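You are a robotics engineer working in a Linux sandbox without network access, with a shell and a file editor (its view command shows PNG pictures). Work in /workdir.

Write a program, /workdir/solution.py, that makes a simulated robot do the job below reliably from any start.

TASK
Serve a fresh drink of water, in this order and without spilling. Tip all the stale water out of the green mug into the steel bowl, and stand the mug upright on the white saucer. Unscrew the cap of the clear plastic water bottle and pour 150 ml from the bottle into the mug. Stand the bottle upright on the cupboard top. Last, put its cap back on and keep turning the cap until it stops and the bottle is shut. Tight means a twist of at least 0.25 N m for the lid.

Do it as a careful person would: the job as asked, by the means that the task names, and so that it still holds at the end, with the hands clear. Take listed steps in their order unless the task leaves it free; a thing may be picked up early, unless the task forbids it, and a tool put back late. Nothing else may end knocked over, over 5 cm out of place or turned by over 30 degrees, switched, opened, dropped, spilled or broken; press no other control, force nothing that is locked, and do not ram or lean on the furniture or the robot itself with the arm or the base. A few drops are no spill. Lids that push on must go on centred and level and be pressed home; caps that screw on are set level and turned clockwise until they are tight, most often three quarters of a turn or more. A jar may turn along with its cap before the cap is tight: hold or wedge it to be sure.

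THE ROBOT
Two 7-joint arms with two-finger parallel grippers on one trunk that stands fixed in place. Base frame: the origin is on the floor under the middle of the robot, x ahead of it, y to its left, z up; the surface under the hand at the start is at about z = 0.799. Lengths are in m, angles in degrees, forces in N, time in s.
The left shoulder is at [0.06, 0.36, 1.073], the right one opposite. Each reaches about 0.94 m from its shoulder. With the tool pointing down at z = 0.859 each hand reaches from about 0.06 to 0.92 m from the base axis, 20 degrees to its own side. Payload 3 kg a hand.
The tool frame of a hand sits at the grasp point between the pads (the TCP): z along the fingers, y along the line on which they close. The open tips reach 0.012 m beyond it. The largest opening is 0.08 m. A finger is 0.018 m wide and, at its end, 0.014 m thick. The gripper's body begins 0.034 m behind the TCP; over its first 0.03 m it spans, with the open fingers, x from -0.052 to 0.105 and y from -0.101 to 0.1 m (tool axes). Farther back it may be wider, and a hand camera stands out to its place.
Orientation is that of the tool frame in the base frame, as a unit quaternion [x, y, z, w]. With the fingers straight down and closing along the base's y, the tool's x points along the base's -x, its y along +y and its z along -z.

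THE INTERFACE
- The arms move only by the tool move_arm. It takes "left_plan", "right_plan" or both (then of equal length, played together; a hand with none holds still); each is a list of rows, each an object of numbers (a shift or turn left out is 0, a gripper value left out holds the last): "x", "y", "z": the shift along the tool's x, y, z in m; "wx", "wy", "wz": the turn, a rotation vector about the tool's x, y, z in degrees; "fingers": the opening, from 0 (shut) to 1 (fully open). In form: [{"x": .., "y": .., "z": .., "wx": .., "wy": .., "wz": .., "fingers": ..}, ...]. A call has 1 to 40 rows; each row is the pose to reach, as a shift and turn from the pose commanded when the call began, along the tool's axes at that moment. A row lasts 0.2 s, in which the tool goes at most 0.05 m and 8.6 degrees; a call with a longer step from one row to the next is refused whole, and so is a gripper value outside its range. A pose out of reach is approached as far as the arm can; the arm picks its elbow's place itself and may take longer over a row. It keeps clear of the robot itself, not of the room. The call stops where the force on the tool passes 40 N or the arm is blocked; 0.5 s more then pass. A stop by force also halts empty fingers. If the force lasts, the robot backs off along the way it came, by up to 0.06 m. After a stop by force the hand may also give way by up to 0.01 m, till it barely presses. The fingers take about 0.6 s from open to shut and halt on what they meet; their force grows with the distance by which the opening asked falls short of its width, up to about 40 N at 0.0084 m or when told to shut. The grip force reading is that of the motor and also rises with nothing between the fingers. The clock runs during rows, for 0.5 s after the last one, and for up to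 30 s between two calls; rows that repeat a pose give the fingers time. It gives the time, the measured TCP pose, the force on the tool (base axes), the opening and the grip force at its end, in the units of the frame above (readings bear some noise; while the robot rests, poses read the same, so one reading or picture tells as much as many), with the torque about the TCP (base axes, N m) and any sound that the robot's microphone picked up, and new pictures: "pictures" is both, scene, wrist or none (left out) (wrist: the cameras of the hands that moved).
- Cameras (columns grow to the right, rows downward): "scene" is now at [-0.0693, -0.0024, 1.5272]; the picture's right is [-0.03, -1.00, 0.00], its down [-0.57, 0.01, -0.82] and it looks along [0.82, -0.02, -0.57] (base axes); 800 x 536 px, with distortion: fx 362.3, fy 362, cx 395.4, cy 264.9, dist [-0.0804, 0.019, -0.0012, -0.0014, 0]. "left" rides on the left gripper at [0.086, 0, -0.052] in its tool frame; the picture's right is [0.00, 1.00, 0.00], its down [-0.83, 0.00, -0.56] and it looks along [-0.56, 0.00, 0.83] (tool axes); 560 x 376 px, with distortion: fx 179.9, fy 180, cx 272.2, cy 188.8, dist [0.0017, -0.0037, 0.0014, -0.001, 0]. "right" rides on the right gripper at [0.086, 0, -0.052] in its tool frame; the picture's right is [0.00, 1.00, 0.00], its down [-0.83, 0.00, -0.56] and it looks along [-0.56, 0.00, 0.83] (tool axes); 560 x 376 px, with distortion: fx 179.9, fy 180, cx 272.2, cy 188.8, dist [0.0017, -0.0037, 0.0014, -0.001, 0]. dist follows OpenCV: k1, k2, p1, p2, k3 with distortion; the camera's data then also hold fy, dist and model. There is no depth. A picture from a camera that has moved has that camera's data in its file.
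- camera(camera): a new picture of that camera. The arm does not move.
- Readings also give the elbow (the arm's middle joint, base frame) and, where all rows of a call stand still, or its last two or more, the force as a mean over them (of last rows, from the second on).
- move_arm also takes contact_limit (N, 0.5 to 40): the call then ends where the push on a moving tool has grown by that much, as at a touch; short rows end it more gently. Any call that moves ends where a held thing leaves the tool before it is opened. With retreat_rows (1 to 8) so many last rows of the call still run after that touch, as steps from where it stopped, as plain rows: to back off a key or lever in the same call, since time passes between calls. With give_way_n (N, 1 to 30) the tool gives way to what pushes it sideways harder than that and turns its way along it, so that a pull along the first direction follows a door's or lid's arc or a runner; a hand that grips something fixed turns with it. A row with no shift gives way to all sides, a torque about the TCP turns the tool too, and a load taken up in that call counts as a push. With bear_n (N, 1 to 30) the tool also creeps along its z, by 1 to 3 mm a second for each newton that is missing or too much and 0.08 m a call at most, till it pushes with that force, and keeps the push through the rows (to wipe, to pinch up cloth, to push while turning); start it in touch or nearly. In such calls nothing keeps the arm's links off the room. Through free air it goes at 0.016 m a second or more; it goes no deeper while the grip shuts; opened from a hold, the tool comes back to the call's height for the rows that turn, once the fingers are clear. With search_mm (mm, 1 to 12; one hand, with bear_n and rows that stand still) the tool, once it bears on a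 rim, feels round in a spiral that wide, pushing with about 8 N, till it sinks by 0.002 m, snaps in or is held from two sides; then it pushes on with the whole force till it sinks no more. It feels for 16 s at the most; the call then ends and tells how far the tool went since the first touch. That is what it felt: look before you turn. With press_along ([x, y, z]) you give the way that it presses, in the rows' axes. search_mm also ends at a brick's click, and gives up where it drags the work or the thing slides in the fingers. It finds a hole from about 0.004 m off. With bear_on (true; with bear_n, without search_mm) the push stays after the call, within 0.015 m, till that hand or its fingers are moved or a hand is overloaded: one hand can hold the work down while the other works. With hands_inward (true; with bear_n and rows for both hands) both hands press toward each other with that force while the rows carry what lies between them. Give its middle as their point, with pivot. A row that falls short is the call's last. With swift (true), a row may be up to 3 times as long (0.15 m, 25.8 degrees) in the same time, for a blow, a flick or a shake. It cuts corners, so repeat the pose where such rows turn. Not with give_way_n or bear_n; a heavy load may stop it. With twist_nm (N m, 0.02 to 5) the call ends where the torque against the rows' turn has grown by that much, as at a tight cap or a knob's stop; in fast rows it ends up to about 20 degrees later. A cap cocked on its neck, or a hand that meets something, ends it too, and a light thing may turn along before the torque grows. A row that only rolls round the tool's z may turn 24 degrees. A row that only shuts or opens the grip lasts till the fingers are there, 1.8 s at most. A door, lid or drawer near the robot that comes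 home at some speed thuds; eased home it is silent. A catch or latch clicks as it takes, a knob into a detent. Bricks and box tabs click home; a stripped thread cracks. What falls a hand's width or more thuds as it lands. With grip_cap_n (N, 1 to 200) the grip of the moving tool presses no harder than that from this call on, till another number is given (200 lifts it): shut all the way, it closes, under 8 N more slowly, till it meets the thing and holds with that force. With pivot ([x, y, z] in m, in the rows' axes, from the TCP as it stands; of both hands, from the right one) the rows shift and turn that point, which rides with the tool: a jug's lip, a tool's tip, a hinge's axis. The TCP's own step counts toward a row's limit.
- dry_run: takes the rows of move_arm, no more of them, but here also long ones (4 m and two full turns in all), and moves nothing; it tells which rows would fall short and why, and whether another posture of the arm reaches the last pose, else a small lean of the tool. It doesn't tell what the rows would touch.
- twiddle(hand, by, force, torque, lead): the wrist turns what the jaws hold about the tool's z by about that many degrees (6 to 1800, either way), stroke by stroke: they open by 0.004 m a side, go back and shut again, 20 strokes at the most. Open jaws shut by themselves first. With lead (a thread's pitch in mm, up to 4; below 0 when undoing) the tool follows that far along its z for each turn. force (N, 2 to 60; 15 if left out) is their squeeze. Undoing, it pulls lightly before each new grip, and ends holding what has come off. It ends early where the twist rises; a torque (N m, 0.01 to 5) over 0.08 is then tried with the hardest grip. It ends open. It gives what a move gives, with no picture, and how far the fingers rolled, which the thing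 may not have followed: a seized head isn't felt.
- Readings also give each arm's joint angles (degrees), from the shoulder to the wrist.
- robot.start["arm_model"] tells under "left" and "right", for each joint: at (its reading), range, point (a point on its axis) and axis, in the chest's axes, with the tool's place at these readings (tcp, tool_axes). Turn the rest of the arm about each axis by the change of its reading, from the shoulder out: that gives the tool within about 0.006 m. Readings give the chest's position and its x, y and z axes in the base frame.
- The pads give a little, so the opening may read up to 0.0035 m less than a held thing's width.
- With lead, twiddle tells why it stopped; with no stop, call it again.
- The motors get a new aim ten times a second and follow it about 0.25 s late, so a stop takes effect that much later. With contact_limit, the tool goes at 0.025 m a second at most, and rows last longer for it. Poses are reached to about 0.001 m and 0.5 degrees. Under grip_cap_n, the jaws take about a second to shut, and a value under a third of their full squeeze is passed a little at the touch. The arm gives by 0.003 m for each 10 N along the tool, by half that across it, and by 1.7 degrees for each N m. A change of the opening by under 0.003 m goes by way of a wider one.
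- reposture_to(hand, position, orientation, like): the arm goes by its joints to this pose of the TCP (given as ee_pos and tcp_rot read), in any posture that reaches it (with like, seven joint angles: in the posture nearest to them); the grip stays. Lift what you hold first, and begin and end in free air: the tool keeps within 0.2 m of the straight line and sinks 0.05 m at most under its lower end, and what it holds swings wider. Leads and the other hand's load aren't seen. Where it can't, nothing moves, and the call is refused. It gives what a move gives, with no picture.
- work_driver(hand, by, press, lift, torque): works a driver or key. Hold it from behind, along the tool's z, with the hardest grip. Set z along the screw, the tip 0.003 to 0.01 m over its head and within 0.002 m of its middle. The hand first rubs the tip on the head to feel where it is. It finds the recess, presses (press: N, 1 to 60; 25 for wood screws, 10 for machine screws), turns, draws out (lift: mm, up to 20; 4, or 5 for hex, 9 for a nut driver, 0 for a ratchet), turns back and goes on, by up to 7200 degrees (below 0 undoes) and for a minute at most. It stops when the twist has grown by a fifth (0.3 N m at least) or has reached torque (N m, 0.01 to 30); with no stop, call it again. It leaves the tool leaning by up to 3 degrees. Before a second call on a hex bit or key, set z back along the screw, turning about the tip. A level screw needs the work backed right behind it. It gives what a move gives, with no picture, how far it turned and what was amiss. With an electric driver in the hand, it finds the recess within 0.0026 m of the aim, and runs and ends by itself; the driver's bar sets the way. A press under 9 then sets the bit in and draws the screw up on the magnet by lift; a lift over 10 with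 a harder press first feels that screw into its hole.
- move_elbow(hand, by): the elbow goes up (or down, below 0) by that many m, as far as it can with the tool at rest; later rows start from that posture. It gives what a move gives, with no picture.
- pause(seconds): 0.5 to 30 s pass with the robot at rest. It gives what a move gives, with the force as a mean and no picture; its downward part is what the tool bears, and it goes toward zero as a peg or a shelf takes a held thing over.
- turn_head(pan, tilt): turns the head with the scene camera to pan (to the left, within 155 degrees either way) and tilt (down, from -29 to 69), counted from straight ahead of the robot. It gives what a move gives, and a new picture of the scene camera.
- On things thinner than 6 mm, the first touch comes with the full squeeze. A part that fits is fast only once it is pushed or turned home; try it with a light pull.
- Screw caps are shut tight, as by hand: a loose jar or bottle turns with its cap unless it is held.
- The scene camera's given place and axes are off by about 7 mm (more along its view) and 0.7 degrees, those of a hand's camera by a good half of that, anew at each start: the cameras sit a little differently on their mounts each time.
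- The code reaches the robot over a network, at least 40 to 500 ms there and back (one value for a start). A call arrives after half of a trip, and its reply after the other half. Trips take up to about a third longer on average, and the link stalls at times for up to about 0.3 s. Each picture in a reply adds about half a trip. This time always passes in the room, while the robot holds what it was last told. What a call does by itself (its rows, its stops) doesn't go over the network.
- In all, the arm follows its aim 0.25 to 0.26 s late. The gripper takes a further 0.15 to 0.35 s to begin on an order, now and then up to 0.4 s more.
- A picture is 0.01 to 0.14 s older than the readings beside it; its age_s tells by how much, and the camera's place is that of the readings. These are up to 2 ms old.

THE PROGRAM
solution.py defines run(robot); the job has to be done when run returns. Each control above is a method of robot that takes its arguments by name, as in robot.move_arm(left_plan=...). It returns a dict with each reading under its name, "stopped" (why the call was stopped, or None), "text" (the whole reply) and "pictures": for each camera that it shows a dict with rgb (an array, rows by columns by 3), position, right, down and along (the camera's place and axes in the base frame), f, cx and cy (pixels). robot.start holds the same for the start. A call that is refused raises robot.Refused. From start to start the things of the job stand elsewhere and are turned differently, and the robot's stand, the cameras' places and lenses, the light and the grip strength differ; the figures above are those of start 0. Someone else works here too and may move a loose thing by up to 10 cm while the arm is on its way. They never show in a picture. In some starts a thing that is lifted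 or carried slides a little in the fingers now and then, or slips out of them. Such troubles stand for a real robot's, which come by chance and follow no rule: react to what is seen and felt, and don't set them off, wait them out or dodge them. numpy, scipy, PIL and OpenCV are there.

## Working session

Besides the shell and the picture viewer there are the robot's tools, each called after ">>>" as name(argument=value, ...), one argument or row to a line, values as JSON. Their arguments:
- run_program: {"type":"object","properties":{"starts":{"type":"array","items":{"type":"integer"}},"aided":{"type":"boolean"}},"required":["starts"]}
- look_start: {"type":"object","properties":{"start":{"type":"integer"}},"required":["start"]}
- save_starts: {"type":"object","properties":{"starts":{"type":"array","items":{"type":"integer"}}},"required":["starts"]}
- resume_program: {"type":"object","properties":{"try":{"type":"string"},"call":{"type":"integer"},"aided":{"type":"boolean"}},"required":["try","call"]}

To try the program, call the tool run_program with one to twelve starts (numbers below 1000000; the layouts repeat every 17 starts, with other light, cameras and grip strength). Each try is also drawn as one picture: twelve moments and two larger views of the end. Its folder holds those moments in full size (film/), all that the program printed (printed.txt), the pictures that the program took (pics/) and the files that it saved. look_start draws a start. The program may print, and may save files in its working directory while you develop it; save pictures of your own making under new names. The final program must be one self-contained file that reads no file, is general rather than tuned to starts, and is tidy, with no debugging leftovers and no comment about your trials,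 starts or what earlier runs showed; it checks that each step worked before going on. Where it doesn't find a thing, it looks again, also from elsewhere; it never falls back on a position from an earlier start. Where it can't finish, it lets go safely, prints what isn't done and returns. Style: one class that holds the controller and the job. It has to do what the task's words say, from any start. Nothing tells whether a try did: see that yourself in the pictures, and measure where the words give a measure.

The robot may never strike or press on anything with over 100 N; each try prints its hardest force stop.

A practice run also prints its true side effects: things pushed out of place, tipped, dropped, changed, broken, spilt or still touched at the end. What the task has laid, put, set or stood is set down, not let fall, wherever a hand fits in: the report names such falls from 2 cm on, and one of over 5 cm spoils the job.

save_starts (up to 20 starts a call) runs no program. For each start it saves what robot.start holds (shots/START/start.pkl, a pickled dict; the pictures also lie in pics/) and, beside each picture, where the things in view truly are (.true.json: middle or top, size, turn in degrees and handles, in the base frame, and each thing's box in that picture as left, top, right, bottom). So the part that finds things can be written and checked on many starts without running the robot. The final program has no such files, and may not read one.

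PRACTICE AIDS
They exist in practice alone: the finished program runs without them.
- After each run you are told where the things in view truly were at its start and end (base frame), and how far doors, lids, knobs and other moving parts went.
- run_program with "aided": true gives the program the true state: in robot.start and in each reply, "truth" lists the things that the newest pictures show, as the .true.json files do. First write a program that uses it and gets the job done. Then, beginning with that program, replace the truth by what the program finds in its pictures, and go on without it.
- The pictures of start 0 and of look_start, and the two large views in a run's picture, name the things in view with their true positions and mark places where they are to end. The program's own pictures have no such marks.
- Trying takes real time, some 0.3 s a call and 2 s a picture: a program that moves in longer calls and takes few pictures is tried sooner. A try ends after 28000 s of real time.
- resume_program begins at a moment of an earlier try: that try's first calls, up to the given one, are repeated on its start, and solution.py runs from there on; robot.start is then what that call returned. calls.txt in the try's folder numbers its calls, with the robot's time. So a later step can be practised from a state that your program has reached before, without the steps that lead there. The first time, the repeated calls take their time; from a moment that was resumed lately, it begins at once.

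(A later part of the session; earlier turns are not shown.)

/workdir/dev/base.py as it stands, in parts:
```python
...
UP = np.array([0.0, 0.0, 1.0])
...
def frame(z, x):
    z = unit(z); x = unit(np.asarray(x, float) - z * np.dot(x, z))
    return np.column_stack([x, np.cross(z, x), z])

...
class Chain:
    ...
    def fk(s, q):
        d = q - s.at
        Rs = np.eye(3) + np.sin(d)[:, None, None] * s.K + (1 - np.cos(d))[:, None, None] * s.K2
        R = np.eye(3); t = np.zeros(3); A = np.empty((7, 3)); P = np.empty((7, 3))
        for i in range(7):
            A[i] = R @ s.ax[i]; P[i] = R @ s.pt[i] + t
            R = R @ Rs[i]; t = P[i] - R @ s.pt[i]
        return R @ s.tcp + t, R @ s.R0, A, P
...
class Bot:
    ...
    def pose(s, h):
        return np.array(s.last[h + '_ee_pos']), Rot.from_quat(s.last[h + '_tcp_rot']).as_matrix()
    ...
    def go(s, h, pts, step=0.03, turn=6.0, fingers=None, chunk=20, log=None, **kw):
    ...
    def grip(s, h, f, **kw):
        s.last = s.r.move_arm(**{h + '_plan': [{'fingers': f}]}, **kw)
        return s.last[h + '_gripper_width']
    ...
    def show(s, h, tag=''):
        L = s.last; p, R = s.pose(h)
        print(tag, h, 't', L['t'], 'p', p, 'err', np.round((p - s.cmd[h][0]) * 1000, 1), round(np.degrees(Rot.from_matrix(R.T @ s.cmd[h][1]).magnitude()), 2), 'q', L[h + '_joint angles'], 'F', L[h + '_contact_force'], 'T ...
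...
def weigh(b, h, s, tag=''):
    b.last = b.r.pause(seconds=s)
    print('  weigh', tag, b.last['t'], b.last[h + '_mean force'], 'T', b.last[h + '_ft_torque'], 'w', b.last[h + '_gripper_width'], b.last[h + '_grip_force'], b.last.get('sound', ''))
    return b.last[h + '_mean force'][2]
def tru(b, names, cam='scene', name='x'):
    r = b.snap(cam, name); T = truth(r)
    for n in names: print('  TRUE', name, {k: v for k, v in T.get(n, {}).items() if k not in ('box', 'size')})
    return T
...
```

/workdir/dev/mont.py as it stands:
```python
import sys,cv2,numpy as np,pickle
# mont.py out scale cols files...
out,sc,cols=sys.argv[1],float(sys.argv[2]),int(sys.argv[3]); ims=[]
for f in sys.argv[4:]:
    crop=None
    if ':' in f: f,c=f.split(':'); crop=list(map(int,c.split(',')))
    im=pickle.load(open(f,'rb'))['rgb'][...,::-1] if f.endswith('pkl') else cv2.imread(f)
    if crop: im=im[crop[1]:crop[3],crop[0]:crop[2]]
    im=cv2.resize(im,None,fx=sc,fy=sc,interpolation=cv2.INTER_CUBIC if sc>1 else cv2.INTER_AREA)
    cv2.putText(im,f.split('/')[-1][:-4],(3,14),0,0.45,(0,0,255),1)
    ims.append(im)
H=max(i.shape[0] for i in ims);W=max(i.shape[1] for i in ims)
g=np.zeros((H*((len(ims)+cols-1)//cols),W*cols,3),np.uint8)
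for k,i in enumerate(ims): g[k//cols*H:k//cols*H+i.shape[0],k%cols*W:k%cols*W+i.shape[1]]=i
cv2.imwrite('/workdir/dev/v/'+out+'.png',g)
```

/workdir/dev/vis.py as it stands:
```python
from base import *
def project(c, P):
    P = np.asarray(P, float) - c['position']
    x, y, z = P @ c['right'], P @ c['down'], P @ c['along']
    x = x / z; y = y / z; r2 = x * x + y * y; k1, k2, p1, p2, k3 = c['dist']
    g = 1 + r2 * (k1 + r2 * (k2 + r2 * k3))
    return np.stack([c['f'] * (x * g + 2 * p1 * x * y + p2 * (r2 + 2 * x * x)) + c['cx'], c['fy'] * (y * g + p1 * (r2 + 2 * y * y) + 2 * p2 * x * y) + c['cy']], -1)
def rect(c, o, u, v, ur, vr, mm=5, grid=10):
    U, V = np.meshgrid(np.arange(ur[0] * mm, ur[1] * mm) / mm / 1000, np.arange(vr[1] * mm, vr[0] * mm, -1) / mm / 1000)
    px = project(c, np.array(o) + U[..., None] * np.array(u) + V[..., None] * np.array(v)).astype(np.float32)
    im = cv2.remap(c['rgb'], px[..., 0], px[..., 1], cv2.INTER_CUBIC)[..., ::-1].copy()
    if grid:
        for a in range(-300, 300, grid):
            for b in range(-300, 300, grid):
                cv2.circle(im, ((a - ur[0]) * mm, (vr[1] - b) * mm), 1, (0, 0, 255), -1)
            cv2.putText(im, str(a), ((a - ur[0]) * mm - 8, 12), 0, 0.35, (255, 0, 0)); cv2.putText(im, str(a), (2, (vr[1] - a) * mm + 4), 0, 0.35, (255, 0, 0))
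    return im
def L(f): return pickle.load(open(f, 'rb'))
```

>>> resume_program(
  try="003_start1",
  call=33,
  aided=true,
)

```text
start 1: the program ran to its end; ended at 274 s after 58 calls; force stops 0; side effects: water/cap on the floor; water is still touched; picture: runs/004_start1/film.png
truly, at the start (base frame, m): mug middle [0.626, 0.003, 0.847], turned -112.0 degrees; steel bowl middle [0.915, -0.042, 0.835], turned -34.0 degrees; saucer middle [0.691, -0.158, 0.81], turned -90.0 degrees; water bottle middle [0.626, 0.26, 0.906], turned -2.0 degrees; cupboard top top [0.791, -0.15, 0.8], turned -90.0 degrees; lid middle [0.626, 0.26, 1.01], turned -2.0 degrees; kettle lid middle [0.832, 0.295, 1.015], turned to -0.0 degrees (shut 0.0, open 82.0); box lid middle [0.711, -0.32, 0.897], turned -90.0 degrees; kettle switch middle [0.734, 0.242, 0.838], turned to 0.0 degrees (shut 0.0, open 14.0); gift box middle [0.711, -0.32, 0.848], turned -90.0 degrees; kettle middle [0.831, 0.267, 0.914], turned -90.0 degrees
truly, at the end (base frame, m): mug middle [0.685, -0.172, 0.854], turned -113.0 degrees; steel bowl middle [0.915, -0.042, 0.835], turned -34.0 degrees; saucer middle [0.691, -0.158, 0.81], turned -90.0 degrees; water bottle middle [0.636, 0.082, 0.906], turned -10.0 degrees; cupboard top top [0.791, -0.15, 0.8], turned -90.0 degrees; kettle switch middle [0.734, 0.242, 0.838], turned to 0.0 degrees (shut 0.0, open 14.0); kettle middle [0.831, 0.267, 0.914], turned -90.0 degrees; kettle lid middle [0.832, 0.295, 1.015], turned to -0.0 degrees (shut 0.0, open 82.0); kettle base middle [0.831, 0.298, 0.811], turned -90.0 degrees; dial middle [0.921, -0.21, 0.848], turned to 0.0 degrees (shut 0.0, open 355.0); box lid middle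 [0.711, -0.32, 0.897], turned -90.0 degrees; gift box middle [0.711, -0.32, 0.848], turned -90.0 degrees; kitchen timer middle [0.921, -0.21, 0.817], turned -90.0 degrees; left cupboard door middle [0.565, 0.149, 0.441], turned to -0.0 degrees (shut 0.0, open 108.0)
truly, parts that move: kettle lid turns from 0 (shut) to 82 (open) degrees: -0 at the start, -0 to -0 on the way, -0 at the end; kettle switch turns from 0 (shut) to 14 (open) degrees: 0 at the start, 0 to 0 on the way, 0 at the end; dial turns from 0 (shut) to 355 (open) degrees: 0 at the start, 0 to 0 on the way, 0 at the end; left cupboard door turns from 0 (shut) to 108 (open) degrees: 0 at the start, 0 to 0 on the way, -0 at the end; surface cleaner bottle trigger turns from 0 (shut) to 20 (open) degrees: -0 at the start, -0 to -0 on the way, -0 at the end
2], 'yaw': -101.0, 'tilt': 1, 'foot_top_z': [1.013, 1.027]}
3, 28.9, 75.7, -17.7, 71.8, -69.0]
right_elbow: [0.2848, -0.2466, 1.2801]
chest position: [0.0, 0.0001, 1.0729]
chest axes: [[1.0, 0.0, 0.0], [0.0, 1.0, 0.0], [0.0, 0.0, 1.0]]
head pan, tilt: [3.9, 31.6]
heard: thud, thud, thud, thud
fingers rolled: 200.0
strokes: 2
stopped: the grip shut on nothing
 right t 262.9 p [0.6317 0.0799 1.0258] err [0. 0. 0.] 0.0 q [17.0, 37.3, 28.9, 75.7, -17.7, 71.8, -69.0] F [-0.2, 0.9, 0.2] T [0.0, 0.01, 0.0] w 0.0 0.1
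 left t 262.9 p [0.6374 0.0807 0.8694] err [ 0.2  0.7 -0.6] 0.15 q [9.9, 33.6, 8.4, 127.4, 150.4, 70.9, 5.3] F [0.6, -0.5, -0.9] T [-0.01, -0.01, 0.0] w 0.0598 40.6
  TRUE tw0 {'name': 'water bottle', 'centre': [0.636, 0.082, 0.906], 'yaw': -10.0, 'tilt': 0, 'foot_top_z': [0.8, 1.013]}
  TRUE tw0 {}
nt angles: [17.0, 37.3, 28.9, 75.7, -17.7, 71.8, -69.0]
right_elbow: [0.2848, -0.2466, 1.2801]
chest position: [0.0, 0.0001, 1.0729]
chest axes: [[1.0, 0.0, 0.0], [0.0, 1.0, 0.0], [0.0, 0.0, 1.0]]
head pan, tilt: [3.9, 31.6]
fingers rolled: 0.0
strokes: 0
stopped: the jaws are shut, and hold nothing
 right t 265.1 p [0.6317 0.0799 1.0258] err [0. 0. 0.] 0.0 q [17.0, 37.3, 28.9, 75.7, -17.7, 71.8, -69.0] F [-0.1, 0.0, -0.3] T [0.0, -0.01, 0.0] w 0.0 0.0
 left t 265.1 p [0.6374 0.0807 0.8694] err [ 0.2  0.7 -0.6] 0.2 q [9.9, 33.6, 8.4, 127.4, 150.4, 70.9, 5.3] F [-0.4, 1.0, -0.3] T [0.0, -0.03, -0.02] w 0.0598 40.6
  TRUE tw1 {'name': 'water bottle', 'centre': [0.636, 0.082, 0.906], 'yaw': -10.0, 'tilt': 0, 'foot_top_z': [0.8, 1.013]}
  TRUE tw1 {}
twist right t 269.9 p [0.6315 0.0815 1.027 ] err [-0.2  1.6  1.2] 0.17 q [20.0, 36.6, 24.8, 75.4, -15.1, 71.6, -45.1] F [0.3, 0.5, -0.3] T [0.0, 0.0, 0.02] w 0.0 0.1
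 left t 269.9 p [0.6374 0.0807 0.8694] err [ 0.2  0.7 -0.6] 0.15 q [9.9, 33.6, 8.4, 127.4, 150.4, 70.9, 5.2] F [0.7, 0.8, 0.3] T [-0.02, -0.05, 0.0] w 0.0598 40.6
  TRUE tw {'name': 'water bottle', 'centre': [0.636, 0.082, 0.907], 'yaw': -10.0, 'tilt': 0, 'foot_top_z': [0.8, 1.013]}
  TRUE tw {}
twist right t 274.0 p [0.6313 0.0798 1.0264] err [-0.4 -0.1  0.6] 0.26 q [22.5, 35.6, 20.8, 76.0, -12.3, 70.8, -21.4] F [-0.2, 0.2, -0.4] T [0.0, 0.05, 0.0] w 0.0 0.1
 left t 274.0 p [0.6374 0.0807 0.8694] err [ 0.2  0.7 -0.6] 0.2 q [9.9, 33.6, 8.4, 127.4, 150.4, 70.9, 5.2] F [0.2, 0.0, -0.2] T [0.04, -0.06, 0.02] w 0.0598 40.6
  TRUE tw {'name': 'water bottle', 'centre': [0.636, 0.082, 0.906], 'yaw': -10.0, 'tilt': 0, 'foot_top_z': [0.8, 1.013]}
  TRUE tw {}
```

```bash
cd /workdir/runs; head -52 004_start1/printed.txt | cut -c1-210; python3 ../dev/mont.py a 0.95 3 004_start1/{v0,p72,p78,v1,l1,pendl,over,over2,touch}.pkl 004_start1/pend.pkl:120,100,680,476 004_start1/{lifted,tw0}.pkl
```

```text
  TRUE s0 {'name': 'mug', 'centre': [0.685, -0.172, 0.854], 'yaw': -113.0, 'tilt': 0, 'foot_top_z': [0.806, 0.901], 'handles': [[0.664, -0.222, 0.862]]}
  TRUE s0 {'name': 'water bottle', 'centre': [0.636, 0.081, 0.907], 'yaw': -12.0, 'tilt': 0, 'foot_top_z': [0.8, 1.013]}
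 right t 93.3 p [ 0.6207 -0.1993  1.1411] err [0.7 0.7 1.1] 0.36 q [-9.9, 4.4, 26.8, 103.2, -2.1, 73.0, -72.9] F [-0.3, 0.5, -0.3] T [-0.01, 0.01, 0.0] w 0.0304 40.4
 right t 94.5 p [ 0.692  -0.235   1.1206] err [-0.4 -0.5  0.6] 0.49 q [-9.9, 17.0, 24.5, 90.4, -7.2, 74.2, -74.8] F [0.0, 0.5, 0.5] T [-0.03, -0.03, -0.02] w 0.0304 40.9
  weigh full 117.1 [-0.01, -0.08, -4.08] T [-0.01, -0.01, -0.02] w 0.0598 41.2 
  TRUE lifted {'name': 'water bottle', 'centre': [0.637, 0.081, 0.936], 'yaw': -11.0, 'tilt': 0, 'foot_top_z': [0.829, 1.043]}
grip height 0.09310000000000007
 left t 126.1 p [ 0.5805 -0.1854  0.911 ] err [ 0.6 -0.7  0.8] 0.39 q [17.7, 44.8, 24.7, 101.6, 130.5, 52.8, 68.6] F [-0.2, 0.7, -4.5] T [-0.05, -0.05, -0.01] w 0.0597 40.8
  weigh 60 133.2 [0.07, 0.05, -4.06] T [0.01, -0.05, 0.0] w 0.0597 40.9 
ml 2.0387359836901595 [ 17.1  45.5  25.6 101.9 130.6  52.5  72.4]
  weigh 64 140.3 [0.1, -0.04, -4.2] T [0.04, -0.03, 0.01] w 0.0597 40.4 
ml -12.232415902140685 [ 16.4  45.7  26.5 102.3 130.8  52.5  75.7]
  weigh 68 147.4 [-0.05, -0.03, -3.94] T [0.0, -0.09, 0.0] w 0.0597 41.3 
ml 14.271151885830799 [ 15.7  44.7  27.6 102.9 131.   51.5  79.7]
  TRUE p72 {'name': 'water bottle', 'centre': [0.581, -0.183, 0.924], 'yaw': -63.0, 'tilt': 72, 'foot_top_z': [0.848, 0.999]}
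  weigh 72 154.5 [-0.06, 0.06, -4.19] T [-0.01, -0.03, 0.01] w 0.0597 41.5 
ml -11.21304791029565 [ 15.   43.9  28.7 103.4 131.1  50.8  83.5]
  weigh 75 161.2 [-0.01, 0.03, -4.15] T [-0.01, -0.05, -0.03] w 0.0597 40.7 
ml -7.1355759429154215 [ 14.3  43.4  29.6 103.8 131.1  50.6  86.6]
  TRUE p78 {'name': 'water bottle', 'centre': [0.579, -0.183, 0.935], 'yaw': -67.0, 'tilt': 78, 'foot_top_z': [0.869, 1.001]}
  weigh 78 168.0 [0.01, 0.01, -4.02] T [0.01, -0.07, 0.0] w 0.0597 40.9 
ml 6.116207951070388 [ 13.7  42.6  30.4 104.3 131.2  49.9  89.5]
  weigh 80 174.7 [-0.03, -0.05, -3.96] T [0.02, -0.03, 0.01] w 0.0597 41.3 
ml 12.232415902140685 [ 13.3  42.4  30.9 104.4 131.1  49.7  91.4]
  weigh 82 181.4 [0.01, 0.05, -3.56] T [-0.01, -0.06, 0.0] w 0.0597 41.1 
ml 53.00713557594292 [ 12.8  41.9  31.5 104.6 131.2  49.2  93.6]
  weigh 82 190.0 [0.08, 0.04, -3.34] T [0.02, -0.05, 0.02] w 0.0597 41.4 
ml 75.43323139653418
  weigh 82 198.5 [0.08, 0.01, -3.36] T [0.0, -0.06, -0.01] w 0.0597 40.7 
ml 73.39449541284407
  TRUE pend {'name': 'water bottle', 'centre': [0.579, -0.183, 0.941], 'yaw': -69.0, 'tilt': 82, 'foot_top_z': [0.882, 1.0]}
  weigh after 227.6 [0.02, 0.0, -3.38] T [-0.05, 0.0, 0.0] w 0.0596 41.2 
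ml 71.35575942915395
STOP stopped in row 9 (left hand): the force on the tool changed by as much as was asked; the commanded pose now lies on the row's line, as far along as the tool got
down left t 230.3 p [0.6364 0.0792 0.8926] err [0. 0. 0.] 0.0 q [10.1, 30.0, 8.7, 128.8, 150.7, 69.1, 6.5] F [0.8, -0.3, -3.8] T [0.01, 0.0, 0.01] w 0.0596 40.3
regrip left t 233.8 p [0.6374 0.0807 0.8694] err [ 0.2  0.7 -0.6] 0.2 q [9.9, 33.6, 8.4, 127.4, 150.4, 70.9, 5.3] F [-0.1, 0.9, -0.3] T [0.0, 0.0, 0.06] w 0.0598 40.7
  TRUE s1 {'name': 'water bottle', 'centre': [0.636, 0.082, 0.906], 'yaw': -10.0, 'tilt': 0, 'foot_top_z': [0.8, 1.013]}
  TRUE s1 {'name': 'lid', 'centre': [0.692, -0.235, 1.112], 'yaw': -146.0, 'tilt': 1, 'foot_top_z': [1.105, 1.119]}
 right t 237.6 p [0.6307 0.0826 1.0618] err [-5.3  0.6  1.8] 0.51 q [14.4, 37.8, 34.5, 71.4, -20.7, 77.1, -87.7] F [-0.5, -0.3, -0.4] T [0.0, 0.02, 0.04] w 0.0301 41.1
  TRUE over {'name': 'lid', 'centre': [0.631, 0.083, 1.054], 'yaw': -101.0, 'tilt': 1, 'foot_top_z': [1.047, 1.061]}
  TRUE over2 {'name': 'lid', 'centre': [0.634, 0.082, 1.029], 'yaw': -101.0, 'tilt': 1, 'foot_top_z': [1.022, 1.036]}
STOP stopped in row 6 (right hand): the force on the tool changed by as much as was asked; the commanded pose now lies on the row's line, as far along as the tool got
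touch right t 240.3 p [0.633  0.081  1.0272] err [0. 0. 0.] 0.0 q [14.0, 38.9, 33.8, 74.7, -21.4, 72.8, -87.3] F [-0.1, -0.6, 1.1] T [0.0, -0.01, 0.05] w 0.0301 41.0
  TRUE touch {'name': 'lid', 'centre': [0.633, 0.081, 1.02], 'yaw': -101.0, 'tilt': 1, 'foot_top_z': [1.013, 1.027]}
3, 28.9, 75.7, -17.7, 71.8, -69.0]
right_elbow: [0.2848, -0.2466, 1.2801]
chest position: [0.0, 0.0001, 1.0729]
chest axes: [[1.0, 0.0, 0.0], [0.0, 1.0, 0.0], [0.0, 0.0, 1.0]]
head pan, tilt: [3.9, 31.6]
heard: thud, thud, thud, thud
fingers rolled: 200.0
strokes: 2
```

View /workdir/dev/v/a.png

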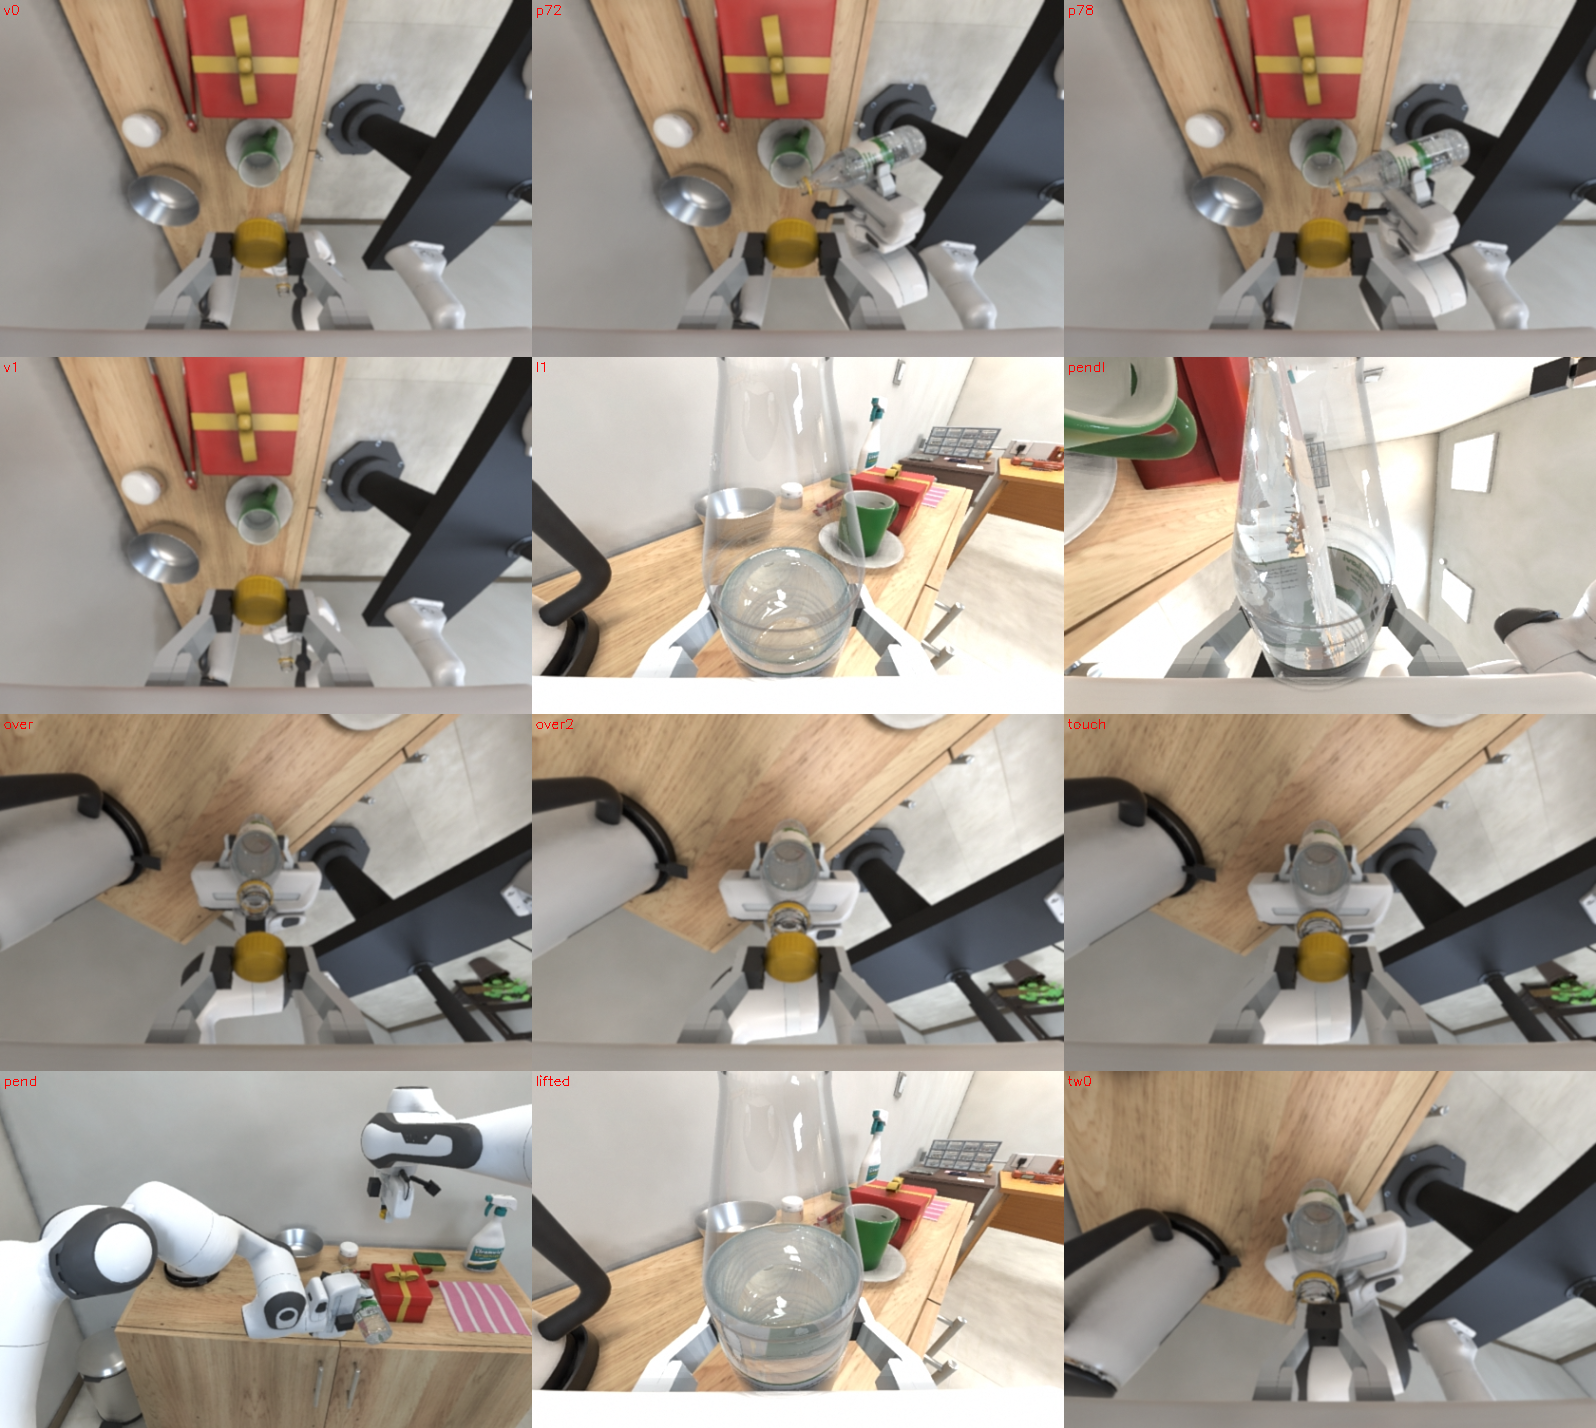

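```bash
cd /workdir/dev
cat >> base.py <<'EOF'
class Timed:
    def __init__(s, r): s._r = r; s._t = time.time(); s._s = 0; s._log = open('timing.txt', 'w')
    def __getattr__(s, n):
        f = getattr(s._r, n)
        if not callable(f) or n == 'Refused': return f
        def g(**kw):
            t = time.time(); r = f(**kw); ts = r.get('t', s._s)
            s._log.write('%s wall %.1f sim %.1f\n' % (n, time.time() - t, ts - s._s)); s._log.flush(); s._s = ts
            return r
        return g
def servo(b, h, p, R, n=3, **kw):
    for k in range(n):
        b.cmd[h] = b.pose(h)
        if k and np.linalg.norm(b.cmd[h][0] - p) < 0.0004: break
        b.go(h, [(p, R)], **kw)
EOF
cat > e4.py <<'EOF'
def run(robot):
    robot.start = robot.pause(seconds=0.5)
    robot = Timed(robot)
    b = Bot(robot)
    np.set_printoptions(precision=4, suppress=True, linewidth=200)
    p0, R0 = b.pose('right'); R = frame(-UP, R0[:, 0])
    c = np.array([0.6384, 0.0797, 1.032])
    for dx in (0, 0.001, 0.002, -0.002):
        servo(b, 'right', c + [dx, 0, 0], R); b.cmd['right'] = b.pose('right')
        b.go('right', [(b.cmd['right'][0] - 0.016 * UP, b.cmd['right'][1])], step=0.002, contact_limit=4); b.show('right', 'touch %g' % dx)
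        weigh(b, 'right', 1); tru(b, ['lid', 'water bottle'], 'right', 'touch%g' % dx)
        b.go('right', [(b.cmd['right'][0] + 0.01 * UP, b.cmd['right'][1])], step=0.005)
    servo(b, 'right', c + [0.002, 0.003, -0.003], R)
    r = robot.move_arm(right_plan=[{}] * 5, bear_n=8, search_mm=6); b.last = r; print(r['text'][-400:]); b.cmd['right'] = b.pose('right'); b.show('right', 'search'); tru(b, ['lid', 'water bottle'], 'right', 'search')
    for k in range(3):
        r = robot.move_arm(right_plan=[{'wz': 10.0 * i} for i in range(1, 10)], bear_n=6, twist_nm=0.4); b.last = r; print(r['stopped'], r.get('heard')); b.show('right', 'turn'); tru(b, ['lid'], 'scene', 'turn')
    b.cmd['right'] = b.pose('right'); p, R = b.cmd['right']
    b.go('right', [(p + 0.006 * UP, R)], step=0.001, contact_limit=10); b.show('right', 'pull'); weigh(b, 'right', 1); tru(b, ['lid'], 'scene', 'pull')
    servo(b, 'right', p, R, 1)
    r = robot.twiddle(hand='right', by=720, force=30, lead=3, torque=0.5); b.last = r; print(r['text'][-150:]); b.cmd['right'] = b.pose('right'); b.show('right'); b.show('left'); tru(b, ['water bottle', 'lid'], 'right', 'tw')
    b.grip('right', 0)
    r = robot.move_arm(right_plan=[{'wz': 1.5 * i} for i in range(1, 20)], twist_nm=0.45); b.last = r; print(r['stopped'], r.get('heard')); b.show('right', 'twist'); b.show('left'); tru(b, ['water bottle', 'lid'], 'right', 'tw2')
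    weigh(b, 'right', 1)
EOF
cat base.py e4.py > ../solution.py
```

```text
(no output)
```

>>> resume_program(
  try="003_start1",
  call=33,
  aided=true,
)

```text
start 1: the program ran to its end; ended at 158 s after 49 calls; force stops 0; side effects: water is still touched; water/cap is still touched; picture: runs/005_start1/film.png
truly, at the start (base frame, m): mug middle [0.626, 0.003, 0.847], turned -112.0 degrees; steel bowl middle [0.915, -0.042, 0.835], turned -34.0 degrees; saucer middle [0.691, -0.158, 0.81], turned -90.0 degrees; water bottle middle [0.626, 0.26, 0.906], turned -2.0 degrees; cupboard top top [0.791, -0.15, 0.8], turned -90.0 degrees; lid middle [0.626, 0.26, 1.01], turned -2.0 degrees; kettle lid middle [0.832, 0.295, 1.015], turned to -0.0 degrees (shut 0.0, open 82.0); box lid middle [0.711, -0.32, 0.897], turned -90.0 degrees; kettle switch middle [0.734, 0.242, 0.838], turned to 0.0 degrees (shut 0.0, open 14.0); gift box middle [0.711, -0.32, 0.848], turned -90.0 degrees; kettle middle [0.831, 0.267, 0.914], turned -90.0 degrees
truly, at the end (base frame, m): mug middle [0.685, -0.172, 0.854], turned -113.0 degrees; steel bowl middle [0.915, -0.042, 0.835], turned -34.0 degrees; saucer middle [0.691, -0.158, 0.81], turned -90.0 degrees; water bottle middle [0.636, 0.082, 0.907], turned -14.0 degrees; lid middle [0.635, 0.082, 1.01], turned 94.0 degrees; kettle switch middle [0.734, 0.242, 0.838], turned to 0.0 degrees (shut 0.0, open 14.0); kettle middle [0.831, 0.267, 0.914], turned -90.0 degrees; kettle lid middle [0.832, 0.295, 1.015], turned to -0.0 degrees (shut 0.0, open 82.0); kettle base middle [0.831, 0.298, 0.811], turned -90.0 degrees; box lid middle [0.711, -0.32, 0.897], turned -90.0 degrees; dial middle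 [0.921, -0.21, 0.848], turned to 0.0 degrees (shut 0.0, open 355.0); gift box middle [0.711, -0.32, 0.848], turned -90.0 degrees; kitchen timer middle [0.921, -0.21, 0.817], turned -90.0 degrees
truly, parts that move: kettle lid turns from 0 (shut) to 82 (open) degrees: -0 at the start, -0 to -0 on the way, -0 at the end; kettle switch turns from 0 (shut) to 14 (open) degrees: 0 at the start, 0 to 0 on the way, 0 at the end; dial turns from 0 (shut) to 355 (open) degrees: 0 at the start, 0 to 0 on the way, 0 at the end
34.1 p [0.6363 0.0824 1.0185] err [ 0.9 -0.3 -2.2] 179.74 q [26.4, 36.1, 15.7, 75.4, -10.1, 69.6, -21.7] F [0.2, 0.3, 4.3] T [-0.06, -0.2, 0.05] w 0.0305 40.9
  TRUE turn {'name': 'lid', 'centre': [0.636, 0.082, 1.011], 'yaw': -172.0, 'tilt': 0, 'foot_top_z': [1.004, 1.018]}
stopped in row 9 (right hand): the torque grew by the amount asked; the commanded pose is now the measured one None
turn right t 136.8 p [0.6357 0.0821 1.0181] err [ 0.3 -0.6 -2.6] 92.16 q [36.3, 35.5, 1.9, 75.0, -1.6, 70.0, 61.6] F [-0.1, -0.1, 0.9] T [-0.06, 0.04, -0.27] w 0.0305 41.3
  TRUE turn {'name': 'lid', 'centre': [0.636, 0.082, 1.01], 'yaw': 100.0, 'tilt': 0, 'foot_top_z': [1.004, 1.017]}
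pull right t 138.9 p [0.6362 0.0826 1.0201] err [ 0.5  0.5 -4. ] 0.39 q [36.3, 35.5, 1.9, 74.7, -1.7, 70.2, 61.4] F [0.9, 0.4, -10.1] T [-0.03, -0.12, -0.43] w 0.0305 41.7
  weigh  140.5 [0.33, -0.27, -9.54] T [-0.03, -0.02, -0.44] w 0.0305 41.1 
  TRUE pull {'name': 'lid', 'centre': [0.636, 0.082, 1.013], 'yaw': 101.0, 'tilt': 0, 'foot_top_z': [1.006, 1.019]}
.0, 0.0], [0.0001, 0.0, 1.0]]
head pan, tilt: [3.9, 31.6]
fingers rolled: 10.0
strokes: 2
stopped: the twist at the wrist rose to the torque asked for
 right t 153.4 p [0.6353 0.081  1.018 ] err [0. 0. 0.] 0.0 q [37.2, 35.2, 0.3, 75.4, 0.0, 69.7, 72.8] F [0.0, 0.4, -1.2] T [0.01, -0.01, 0.0] w 0.0475 0.1
 left t 153.4 p [0.637  0.0816 0.8921] err [-0.2  1.6  0. ] 1.34 q [10.4, 30.0, 7.7, 128.6, 148.8, 69.1, 7.6] F [1.4, 1.2, -3.1] T [0.01, -0.02, 0.0] w 0.0601 41.5
  TRUE tw {'name': 'water bottle', 'centre': [0.636, 0.083, 0.907], 'yaw': -13.0, 'tilt': 0, 'foot_top_z': [0.8, 1.013]}
  TRUE tw {'name': 'lid', 'centre': [0.636, 0.082, 1.01], 'yaw': 96.0, 'tilt': 0, 'foot_top_z': [1.003, 1.017]}
stopped in row 3 (right hand): the torque grew by the amount asked; the commanded pose is now the measured one None
twist right t 156.3 p [0.6356 0.0813 1.0182] err [0.3 0.3 0.2] 1.34 q [37.4, 35.3, 0.1, 75.2, 0.1, 69.8, 74.0] F [-0.2, -0.4, 0.5] T [-0.01, 0.01, -0.04] w 0.0303 40.6
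 left t 156.3 p [0.6367 0.0812 0.8921] err [-0.5  1.2  0. ] 2.82 q [10.3, 30.1, 7.4, 128.2, 146.7, 69.2, 8.3] F [0.5, -1.0, -4.3] T [0.06, -0.01, 0.05] w 0.0601 40.7
  TRUE tw2 {'name': 'water bottle', 'centre': [0.636, 0.082, 0.907], 'yaw': -15.0, 'tilt': 0, 'foot_top_z': [0.8, 1.013]}
  TRUE tw2 {'name': 'lid', 'centre': [0.635, 0.082, 1.01], 'yaw': 94.0, 'tilt': 0, 'foot_top_z': [1.003, 1.017]}
  weigh  158.0 [0.03, 0.29, 0.49] T [0.02, 0.04, 0.07] w 0.0303 41.0
```

```bash
cd /workdir/runs/005*; cut -c1-220 printed.txt | grep -v STOP | head -48; cat timing.txt | awk '{w[$1]+=$3; s[$1]+=$5; n[$1]++} END{for(k in w) print k,n[k],w[k],s[k]}'; tail -22 timing.txt | tr '\n' ';'
```

```text
touch 0 right t 91.5 p [0.6385 0.0791 1.0275] err [0. 0. 0.] 0.0 q [7.1, 43.3, 45.2, 73.3, -30.2, 75.3, -192.9] F [-0.1, -1.0, 1.0] T [0.02, 0.01, 0.0] w 0.0304 40.9
  weigh  93.0 [0.02, 0.1, 0.76] T [-0.01, 0.0, 0.0] w 0.0304 40.2 
  TRUE touch0 {'name': 'lid', 'centre': [0.639, 0.079, 1.02], 'yaw': 8.0, 'tilt': 1, 'foot_top_z': [1.013, 1.027]}
  TRUE touch0 {'name': 'water bottle', 'centre': [0.636, 0.081, 0.907], 'yaw': -12.0, 'tilt': 0, 'foot_top_z': [0.8, 1.013]}
touch 0.001 right t 97.3 p [0.64   0.0799 1.0273] err [0. 0. 0.] 0.0 q [7.4, 43.7, 45.0, 72.6, -30.2, 75.6, -193.0] F [0.2, 0.0, 1.0] T [0.0, 0.0, -0.03] w 0.0304 41.1
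  weigh  98.9 [-0.1, -0.12, 0.14] T [-0.03, 0.0, 0.02] w 0.0304 41.3 
  TRUE touch0.001 {'name': 'lid', 'centre': [0.64, 0.08, 1.02], 'yaw': 8.0, 'tilt': 1, 'foot_top_z': [1.013, 1.027]}
  TRUE touch0.001 {'name': 'water bottle', 'centre': [0.636, 0.081, 0.907], 'yaw': -12.0, 'tilt': 0, 'foot_top_z': [0.8, 1.013]}
touch 0.002 right t 103.8 p [0.6403 0.0807 1.0273] err [0. 0. 0.] 0.0 q [7.6, 43.8, 44.9, 72.3, -30.3, 75.6, -193.1] F [-0.5, 0.6, 1.0] T [-0.01, 0.02, -0.02] w 0.0304 40.8
  weigh  105.4 [0.07, 0.01, 0.34] T [-0.02, 0.02, 0.01] w 0.0304 40.7 
  TRUE touch0.002 {'name': 'lid', 'centre': [0.64, 0.081, 1.02], 'yaw': 8.0, 'tilt': 1, 'foot_top_z': [1.013, 1.027]}
  TRUE touch0.002 {'name': 'water bottle', 'centre': [0.636, 0.081, 0.907], 'yaw': -12.0, 'tilt': 0, 'foot_top_z': [0.8, 1.013]}
touch -0.002 right t 111.4 p [0.6356 0.0801 1.0207] err [0. 0. 0.] 0.0 q [7.0, 43.2, 45.0, 74.5, -30.1, 74.3, -192.6] F [-0.2, 0.9, -0.1] T [0.01, 0.03, 0.01] w 0.0306 40.2
  weigh  113.0 [-0.09, 1.6, 0.05] T [0.11, 0.05, 0.01] w 0.0306 40.8 
  TRUE touch-0.002 {'name': 'lid', 'centre': [0.636, 0.08, 1.013], 'yaw': 8.0, 'tilt': 0, 'foot_top_z': [1.007, 1.02]}
  TRUE touch-0.002 {'name': 'water bottle', 'centre': [0.636, 0.08, 0.907], 'yaw': -12.0, 'tilt': 1, 'foot_top_z': [0.8, 1.013]}
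]
right joints allow a turn about the tool's z of: [330.0, -20.0]
the right tool went since the first touch: [-0.006, 0.0002, -0.0065]
chest position: [0.0002, 0.0001, 1.0729]
chest axes: [[1.0, 0.0, -0.0002], [0.0, 1.0, 0.0], [0.0002, 0.0, 1.0]]
head pan, tilt: [3.9, 31.6]
stopped in row 5 (right hand): it sank and bears again, or is held from two sides; the commanded pose is now the measured one
search right t 129.2 p [0.6354 0.0827 1.0207] err [0. 0. 0.] 0.0 q [7.8, 43.6, 44.5, 73.4, -29.9, 75.0, -192.5] F [-0.2, 0.6, -0.4] T [0.06, 0.05, 0.0] w 0.0305 41.1
  TRUE search {'name': 'lid', 'centre': [0.635, 0.083, 1.013], 'yaw': 8.0, 'tilt': 0, 'foot_top_z': [1.007, 1.02]}
  TRUE search {'name': 'water bottle', 'centre': [0.636, 0.082, 0.907], 'yaw': -12.0, 'tilt': 0, 'foot_top_z': [0.8, 1.013]}
None None
turn right t 131.7 p [0.6358 0.0835 1.0199] err [ 0.4  0.8 -0.8] 90.29 q [16.5, 38.8, 30.2, 74.7, -19.4, 71.4, -107.0] F [0.3, -1.3, 4.4] T [0.14, -0.03, 0.04] w 0.0305 40.2
  TRUE turn {'name': 'lid', 'centre': [0.636, 0.084, 1.012], 'yaw': -82.0, 'tilt': 1, 'foot_top_z': [1.005, 1.019]}
None None
turn right t 134.1 p [0.6363 0.0824 1.0185] err [ 0.9 -0.3 -2.2] 179.74 q [26.4, 36.1, 15.7, 75.4, -10.1, 69.6, -21.7] F [0.2, 0.3, 4.3] T [-0.06, -0.2, 0.05] w 0.0305 40.9
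  TRUE turn {'name': 'lid', 'centre': [0.636, 0.082, 1.011], 'yaw': -172.0, 'tilt': 0, 'foot_top_z': [1.004, 1.018]}
stopped in row 9 (right hand): the torque grew by the amount asked; the commanded pose is now the measured one None
turn right t 136.8 p [0.6357 0.0821 1.0181] err [ 0.3 -0.6 -2.6] 92.16 q [36.3, 35.5, 1.9, 75.0, -1.6, 70.0, 61.6] F [-0.1, -0.1, 0.9] T [-0.06, 0.04, -0.27] w 0.0305 41.3
  TRUE turn {'name': 'lid', 'centre': [0.636, 0.082, 1.01], 'yaw': 100.0, 'tilt': 0, 'foot_top_z': [1.004, 1.017]}
pull right t 138.9 p [0.6362 0.0826 1.0201] err [ 0.5  0.5 -4. ] 0.39 q [36.3, 35.5, 1.9, 74.7, -1.7, 70.2, 61.4] F [0.9, 0.4, -10.1] T [-0.03, -0.12, -0.43] w 0.0305 41.7
  weigh  140.5 [0.33, -0.27, -9.54] T [-0.03, -0.02, -0.44] w 0.0305 41.1 
  TRUE pull {'name': 'lid', 'centre': [0.636, 0.082, 1.013], 'yaw': 101.0, 'tilt': 0, 'foot_top_z': [1.006, 1.019]}
.0, 0.0], [0.0001, 0.0, 1.0]]
head pan, tilt: [3.9, 31.6]
fingers rolled: 10.0
strokes: 2
stopped: the twist at the wrist rose to the torque asked for
 right t 153.4 p [0.6353 0.081  1.018 ] err [0. 0. 0.] 0.0 q [37.2, 35.2, 0.3, 75.4, 0.0, 69.7, 72.8] F [0.0, 0.4, -1.2] T [0.01, -0.01, 0.0] w 0.0475 0.1
 left t 153.4 p [0.637  0.0816 0.8921] err [-0.2  1.6  0. ] 1.34 q [10.4, 30.0, 7.7, 128.6, 148.8, 69.1, 7.6] F [1.4, 1.2, -3.1] T [0.01, -0.02, 0.0] w 0.0601 41.5
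  TRUE tw {'name': 'water bottle', 'centre': [0.636, 0.083, 0.907], 'yaw': -13.0, 'tilt': 0, 'foot_top_z': [0.8, 1.013]}
  TRUE tw {'name': 'lid', 'centre': [0.636, 0.082, 1.01], 'yaw': 96.0, 'tilt': 0, 'foot_top_z': [1.003, 1.017]}
stopped in row 3 (right hand): the torque grew by the amount asked; the commanded pose is now the measured one None
camera 11 14.4 0
twiddle 1 18.6 12.1
move_arm 30 89.8 136.3
pause 6 17.9 9.6
move_arm wall 2.3 sim 1.3;move_arm wall 1.4 sim 0.7;move_arm wall 1.3 sim 0.8;move_arm wall 1.2 sim 0.8;move_arm wall 25.7 sim 12.6;camera wall 1.6 sim 0.0;move_arm wall 4.7 sim 2.5;camera wall 1.5 sim 0.0;move_arm wall 4.6 sim 2.4;camera wall 1.4 sim 0.0;move_arm wall 5.4 sim 2.7;camera wall 1.5 sim 0.0;move_arm wall 3.6 sim 2.1;pause wall 2.5 sim 1.6;camera wall 1.4 sim 0.0;move_arm wall 1.5 sim 0.8;twiddle wall 18.6 sim 12.1;camera wall 1.5 sim 0.0;move_arm wall 3.1 sim 1.8;move_arm wall 2.6 sim 1.1;camera wall 1.1 sim 0.0;pause wall 3.0 sim 1.7;
```

```bash
cd /workdir/dev
python3 -c "
from vis import *
def P(d,h): return d['pose'][h]
out=[]
d=L('../runs/004_start1/pend.pkl'); p,R=P(d,'right')
out.append(rect(d,p,R[:,0],-R[:,2],(-120,140),(-20,200),3,20))
d=L('../runs/004_start1/p78.pkl'); p,R=P(d,'left')
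out.append(rect(d,p,R[:,0],-R[:,2],(-120,140),(-20,200),3,20))
d=L('../runs/003_start1/overcap.pkl'); p,R=P(d,'left')
out.append(rect(d,p+0.03*R[:,0],R[:,1],-R[:,2],(-130,130),(-20,200),3,20))
d=L('../runs/004_start1/touch.pkl'); p,R=P(d,'left')
out.append(rect(d,p-0.034*R[:,2],R[:,1],R[:,0],(-130,130),(-100,120),3,20))
cv2.imwrite('v/a.png',np.vstack([np.hstack(out[:2]),np.hstack(out[2:])]))
"
```

```text
(no output)
```

View /workdir/dev/v/a.png

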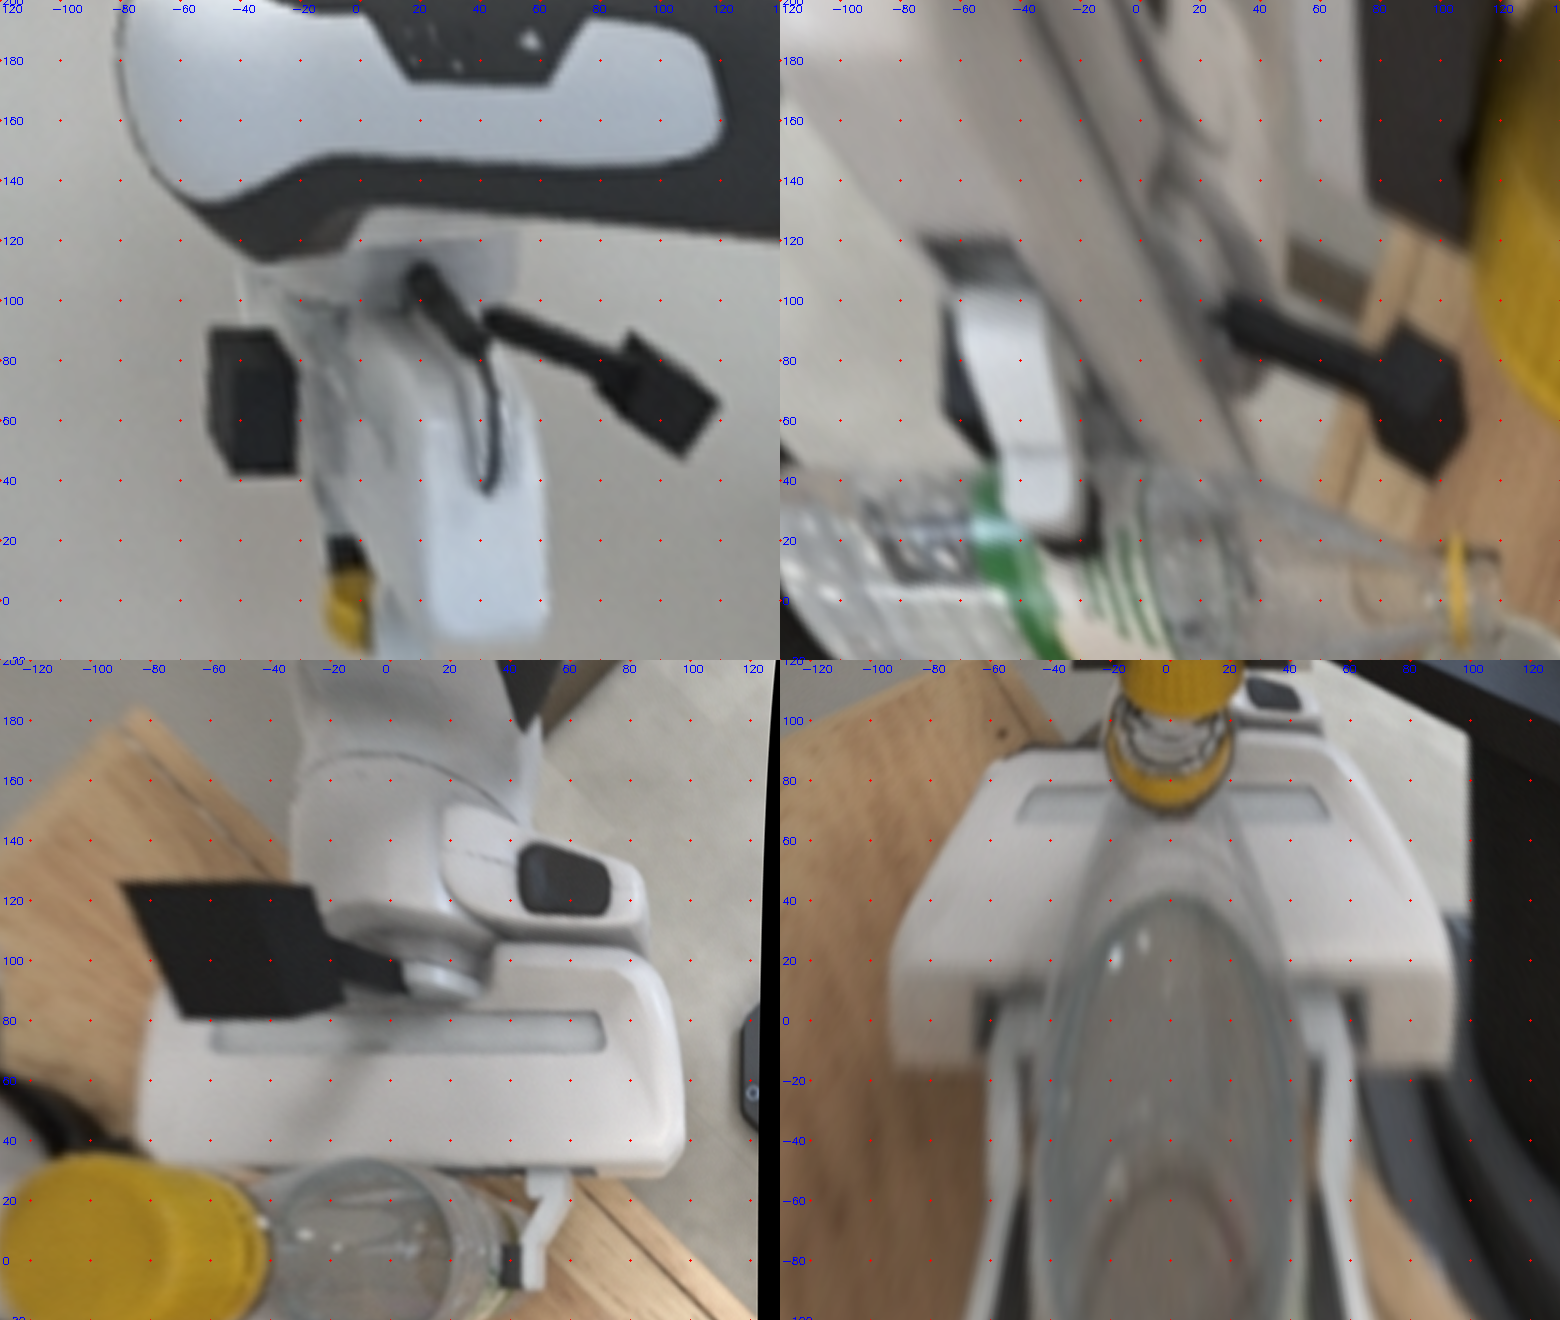

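```bash
cd /workdir/dev && python3 -c "
from vis import *
d0=pickle.load(open('../shots/0/start.pkl','rb'))
C={h:Chain(d0['arm_model'][h],np.array(d0['chest position'])) for h in('left','right')}
out=[]
for f,h,q,box,s in [('004_start1/pend','left',[12.8,41.9,31.5,104.6,131.2,49.2,93.6],(150,180,550,460),2),('002_start0/scene1','left',[10.7,8.8,-7.2,162.0,153.1,82.4,4.9],(0,180,400,460),2),('003_start11/pour70','right',[45,54.8,-31.6,74.2,-148.1,31,-71.8],(400,160,800,440),2),('003_start4/pour115','right',[68.9,59.4,-59,95.1,-154.5,33.4,-87.4],(400,160,800,440),2)]:
    d=L('../runs/'+f+'.pkl'); im=cv2.resize(d['rgb'][...,::-1],None,fx=s,fy=s,interpolation=cv2.INTER_CUBIC)
    p,R,A,P=C[h].fk(np.radians(q)); W=P[4]
    for c,r,col in [(W,0.058,(0,0,255)),(W+0.075*A[5],0.055,(0,255,0)),(W-0.075*A[5],0.02,(255,0,0)),(p-0.207*R[:,2],0.052,(0,255,255)),(p-0.135*R[:,2],0.046,(255,0,255)),(P[3],0.08,(255,255,0)),((P[3]+W)/2,0.07,(255,255,0))]:
        u=project(d,c)*s; z=(c-d['position'])@d['along']
        cv2.circle(im,(int(u[0]),int(u[1])),int(r/z*d['f']*s),col,1)
    out.append(im[box[1]*s:box[3]*s,box[0]*s:box[2]*s])
cv2.imwrite('v/a.png',np.vstack([np.hstack(out[:2]),np.hstack(out[2:])]))
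"
```

```text
(no output)
```

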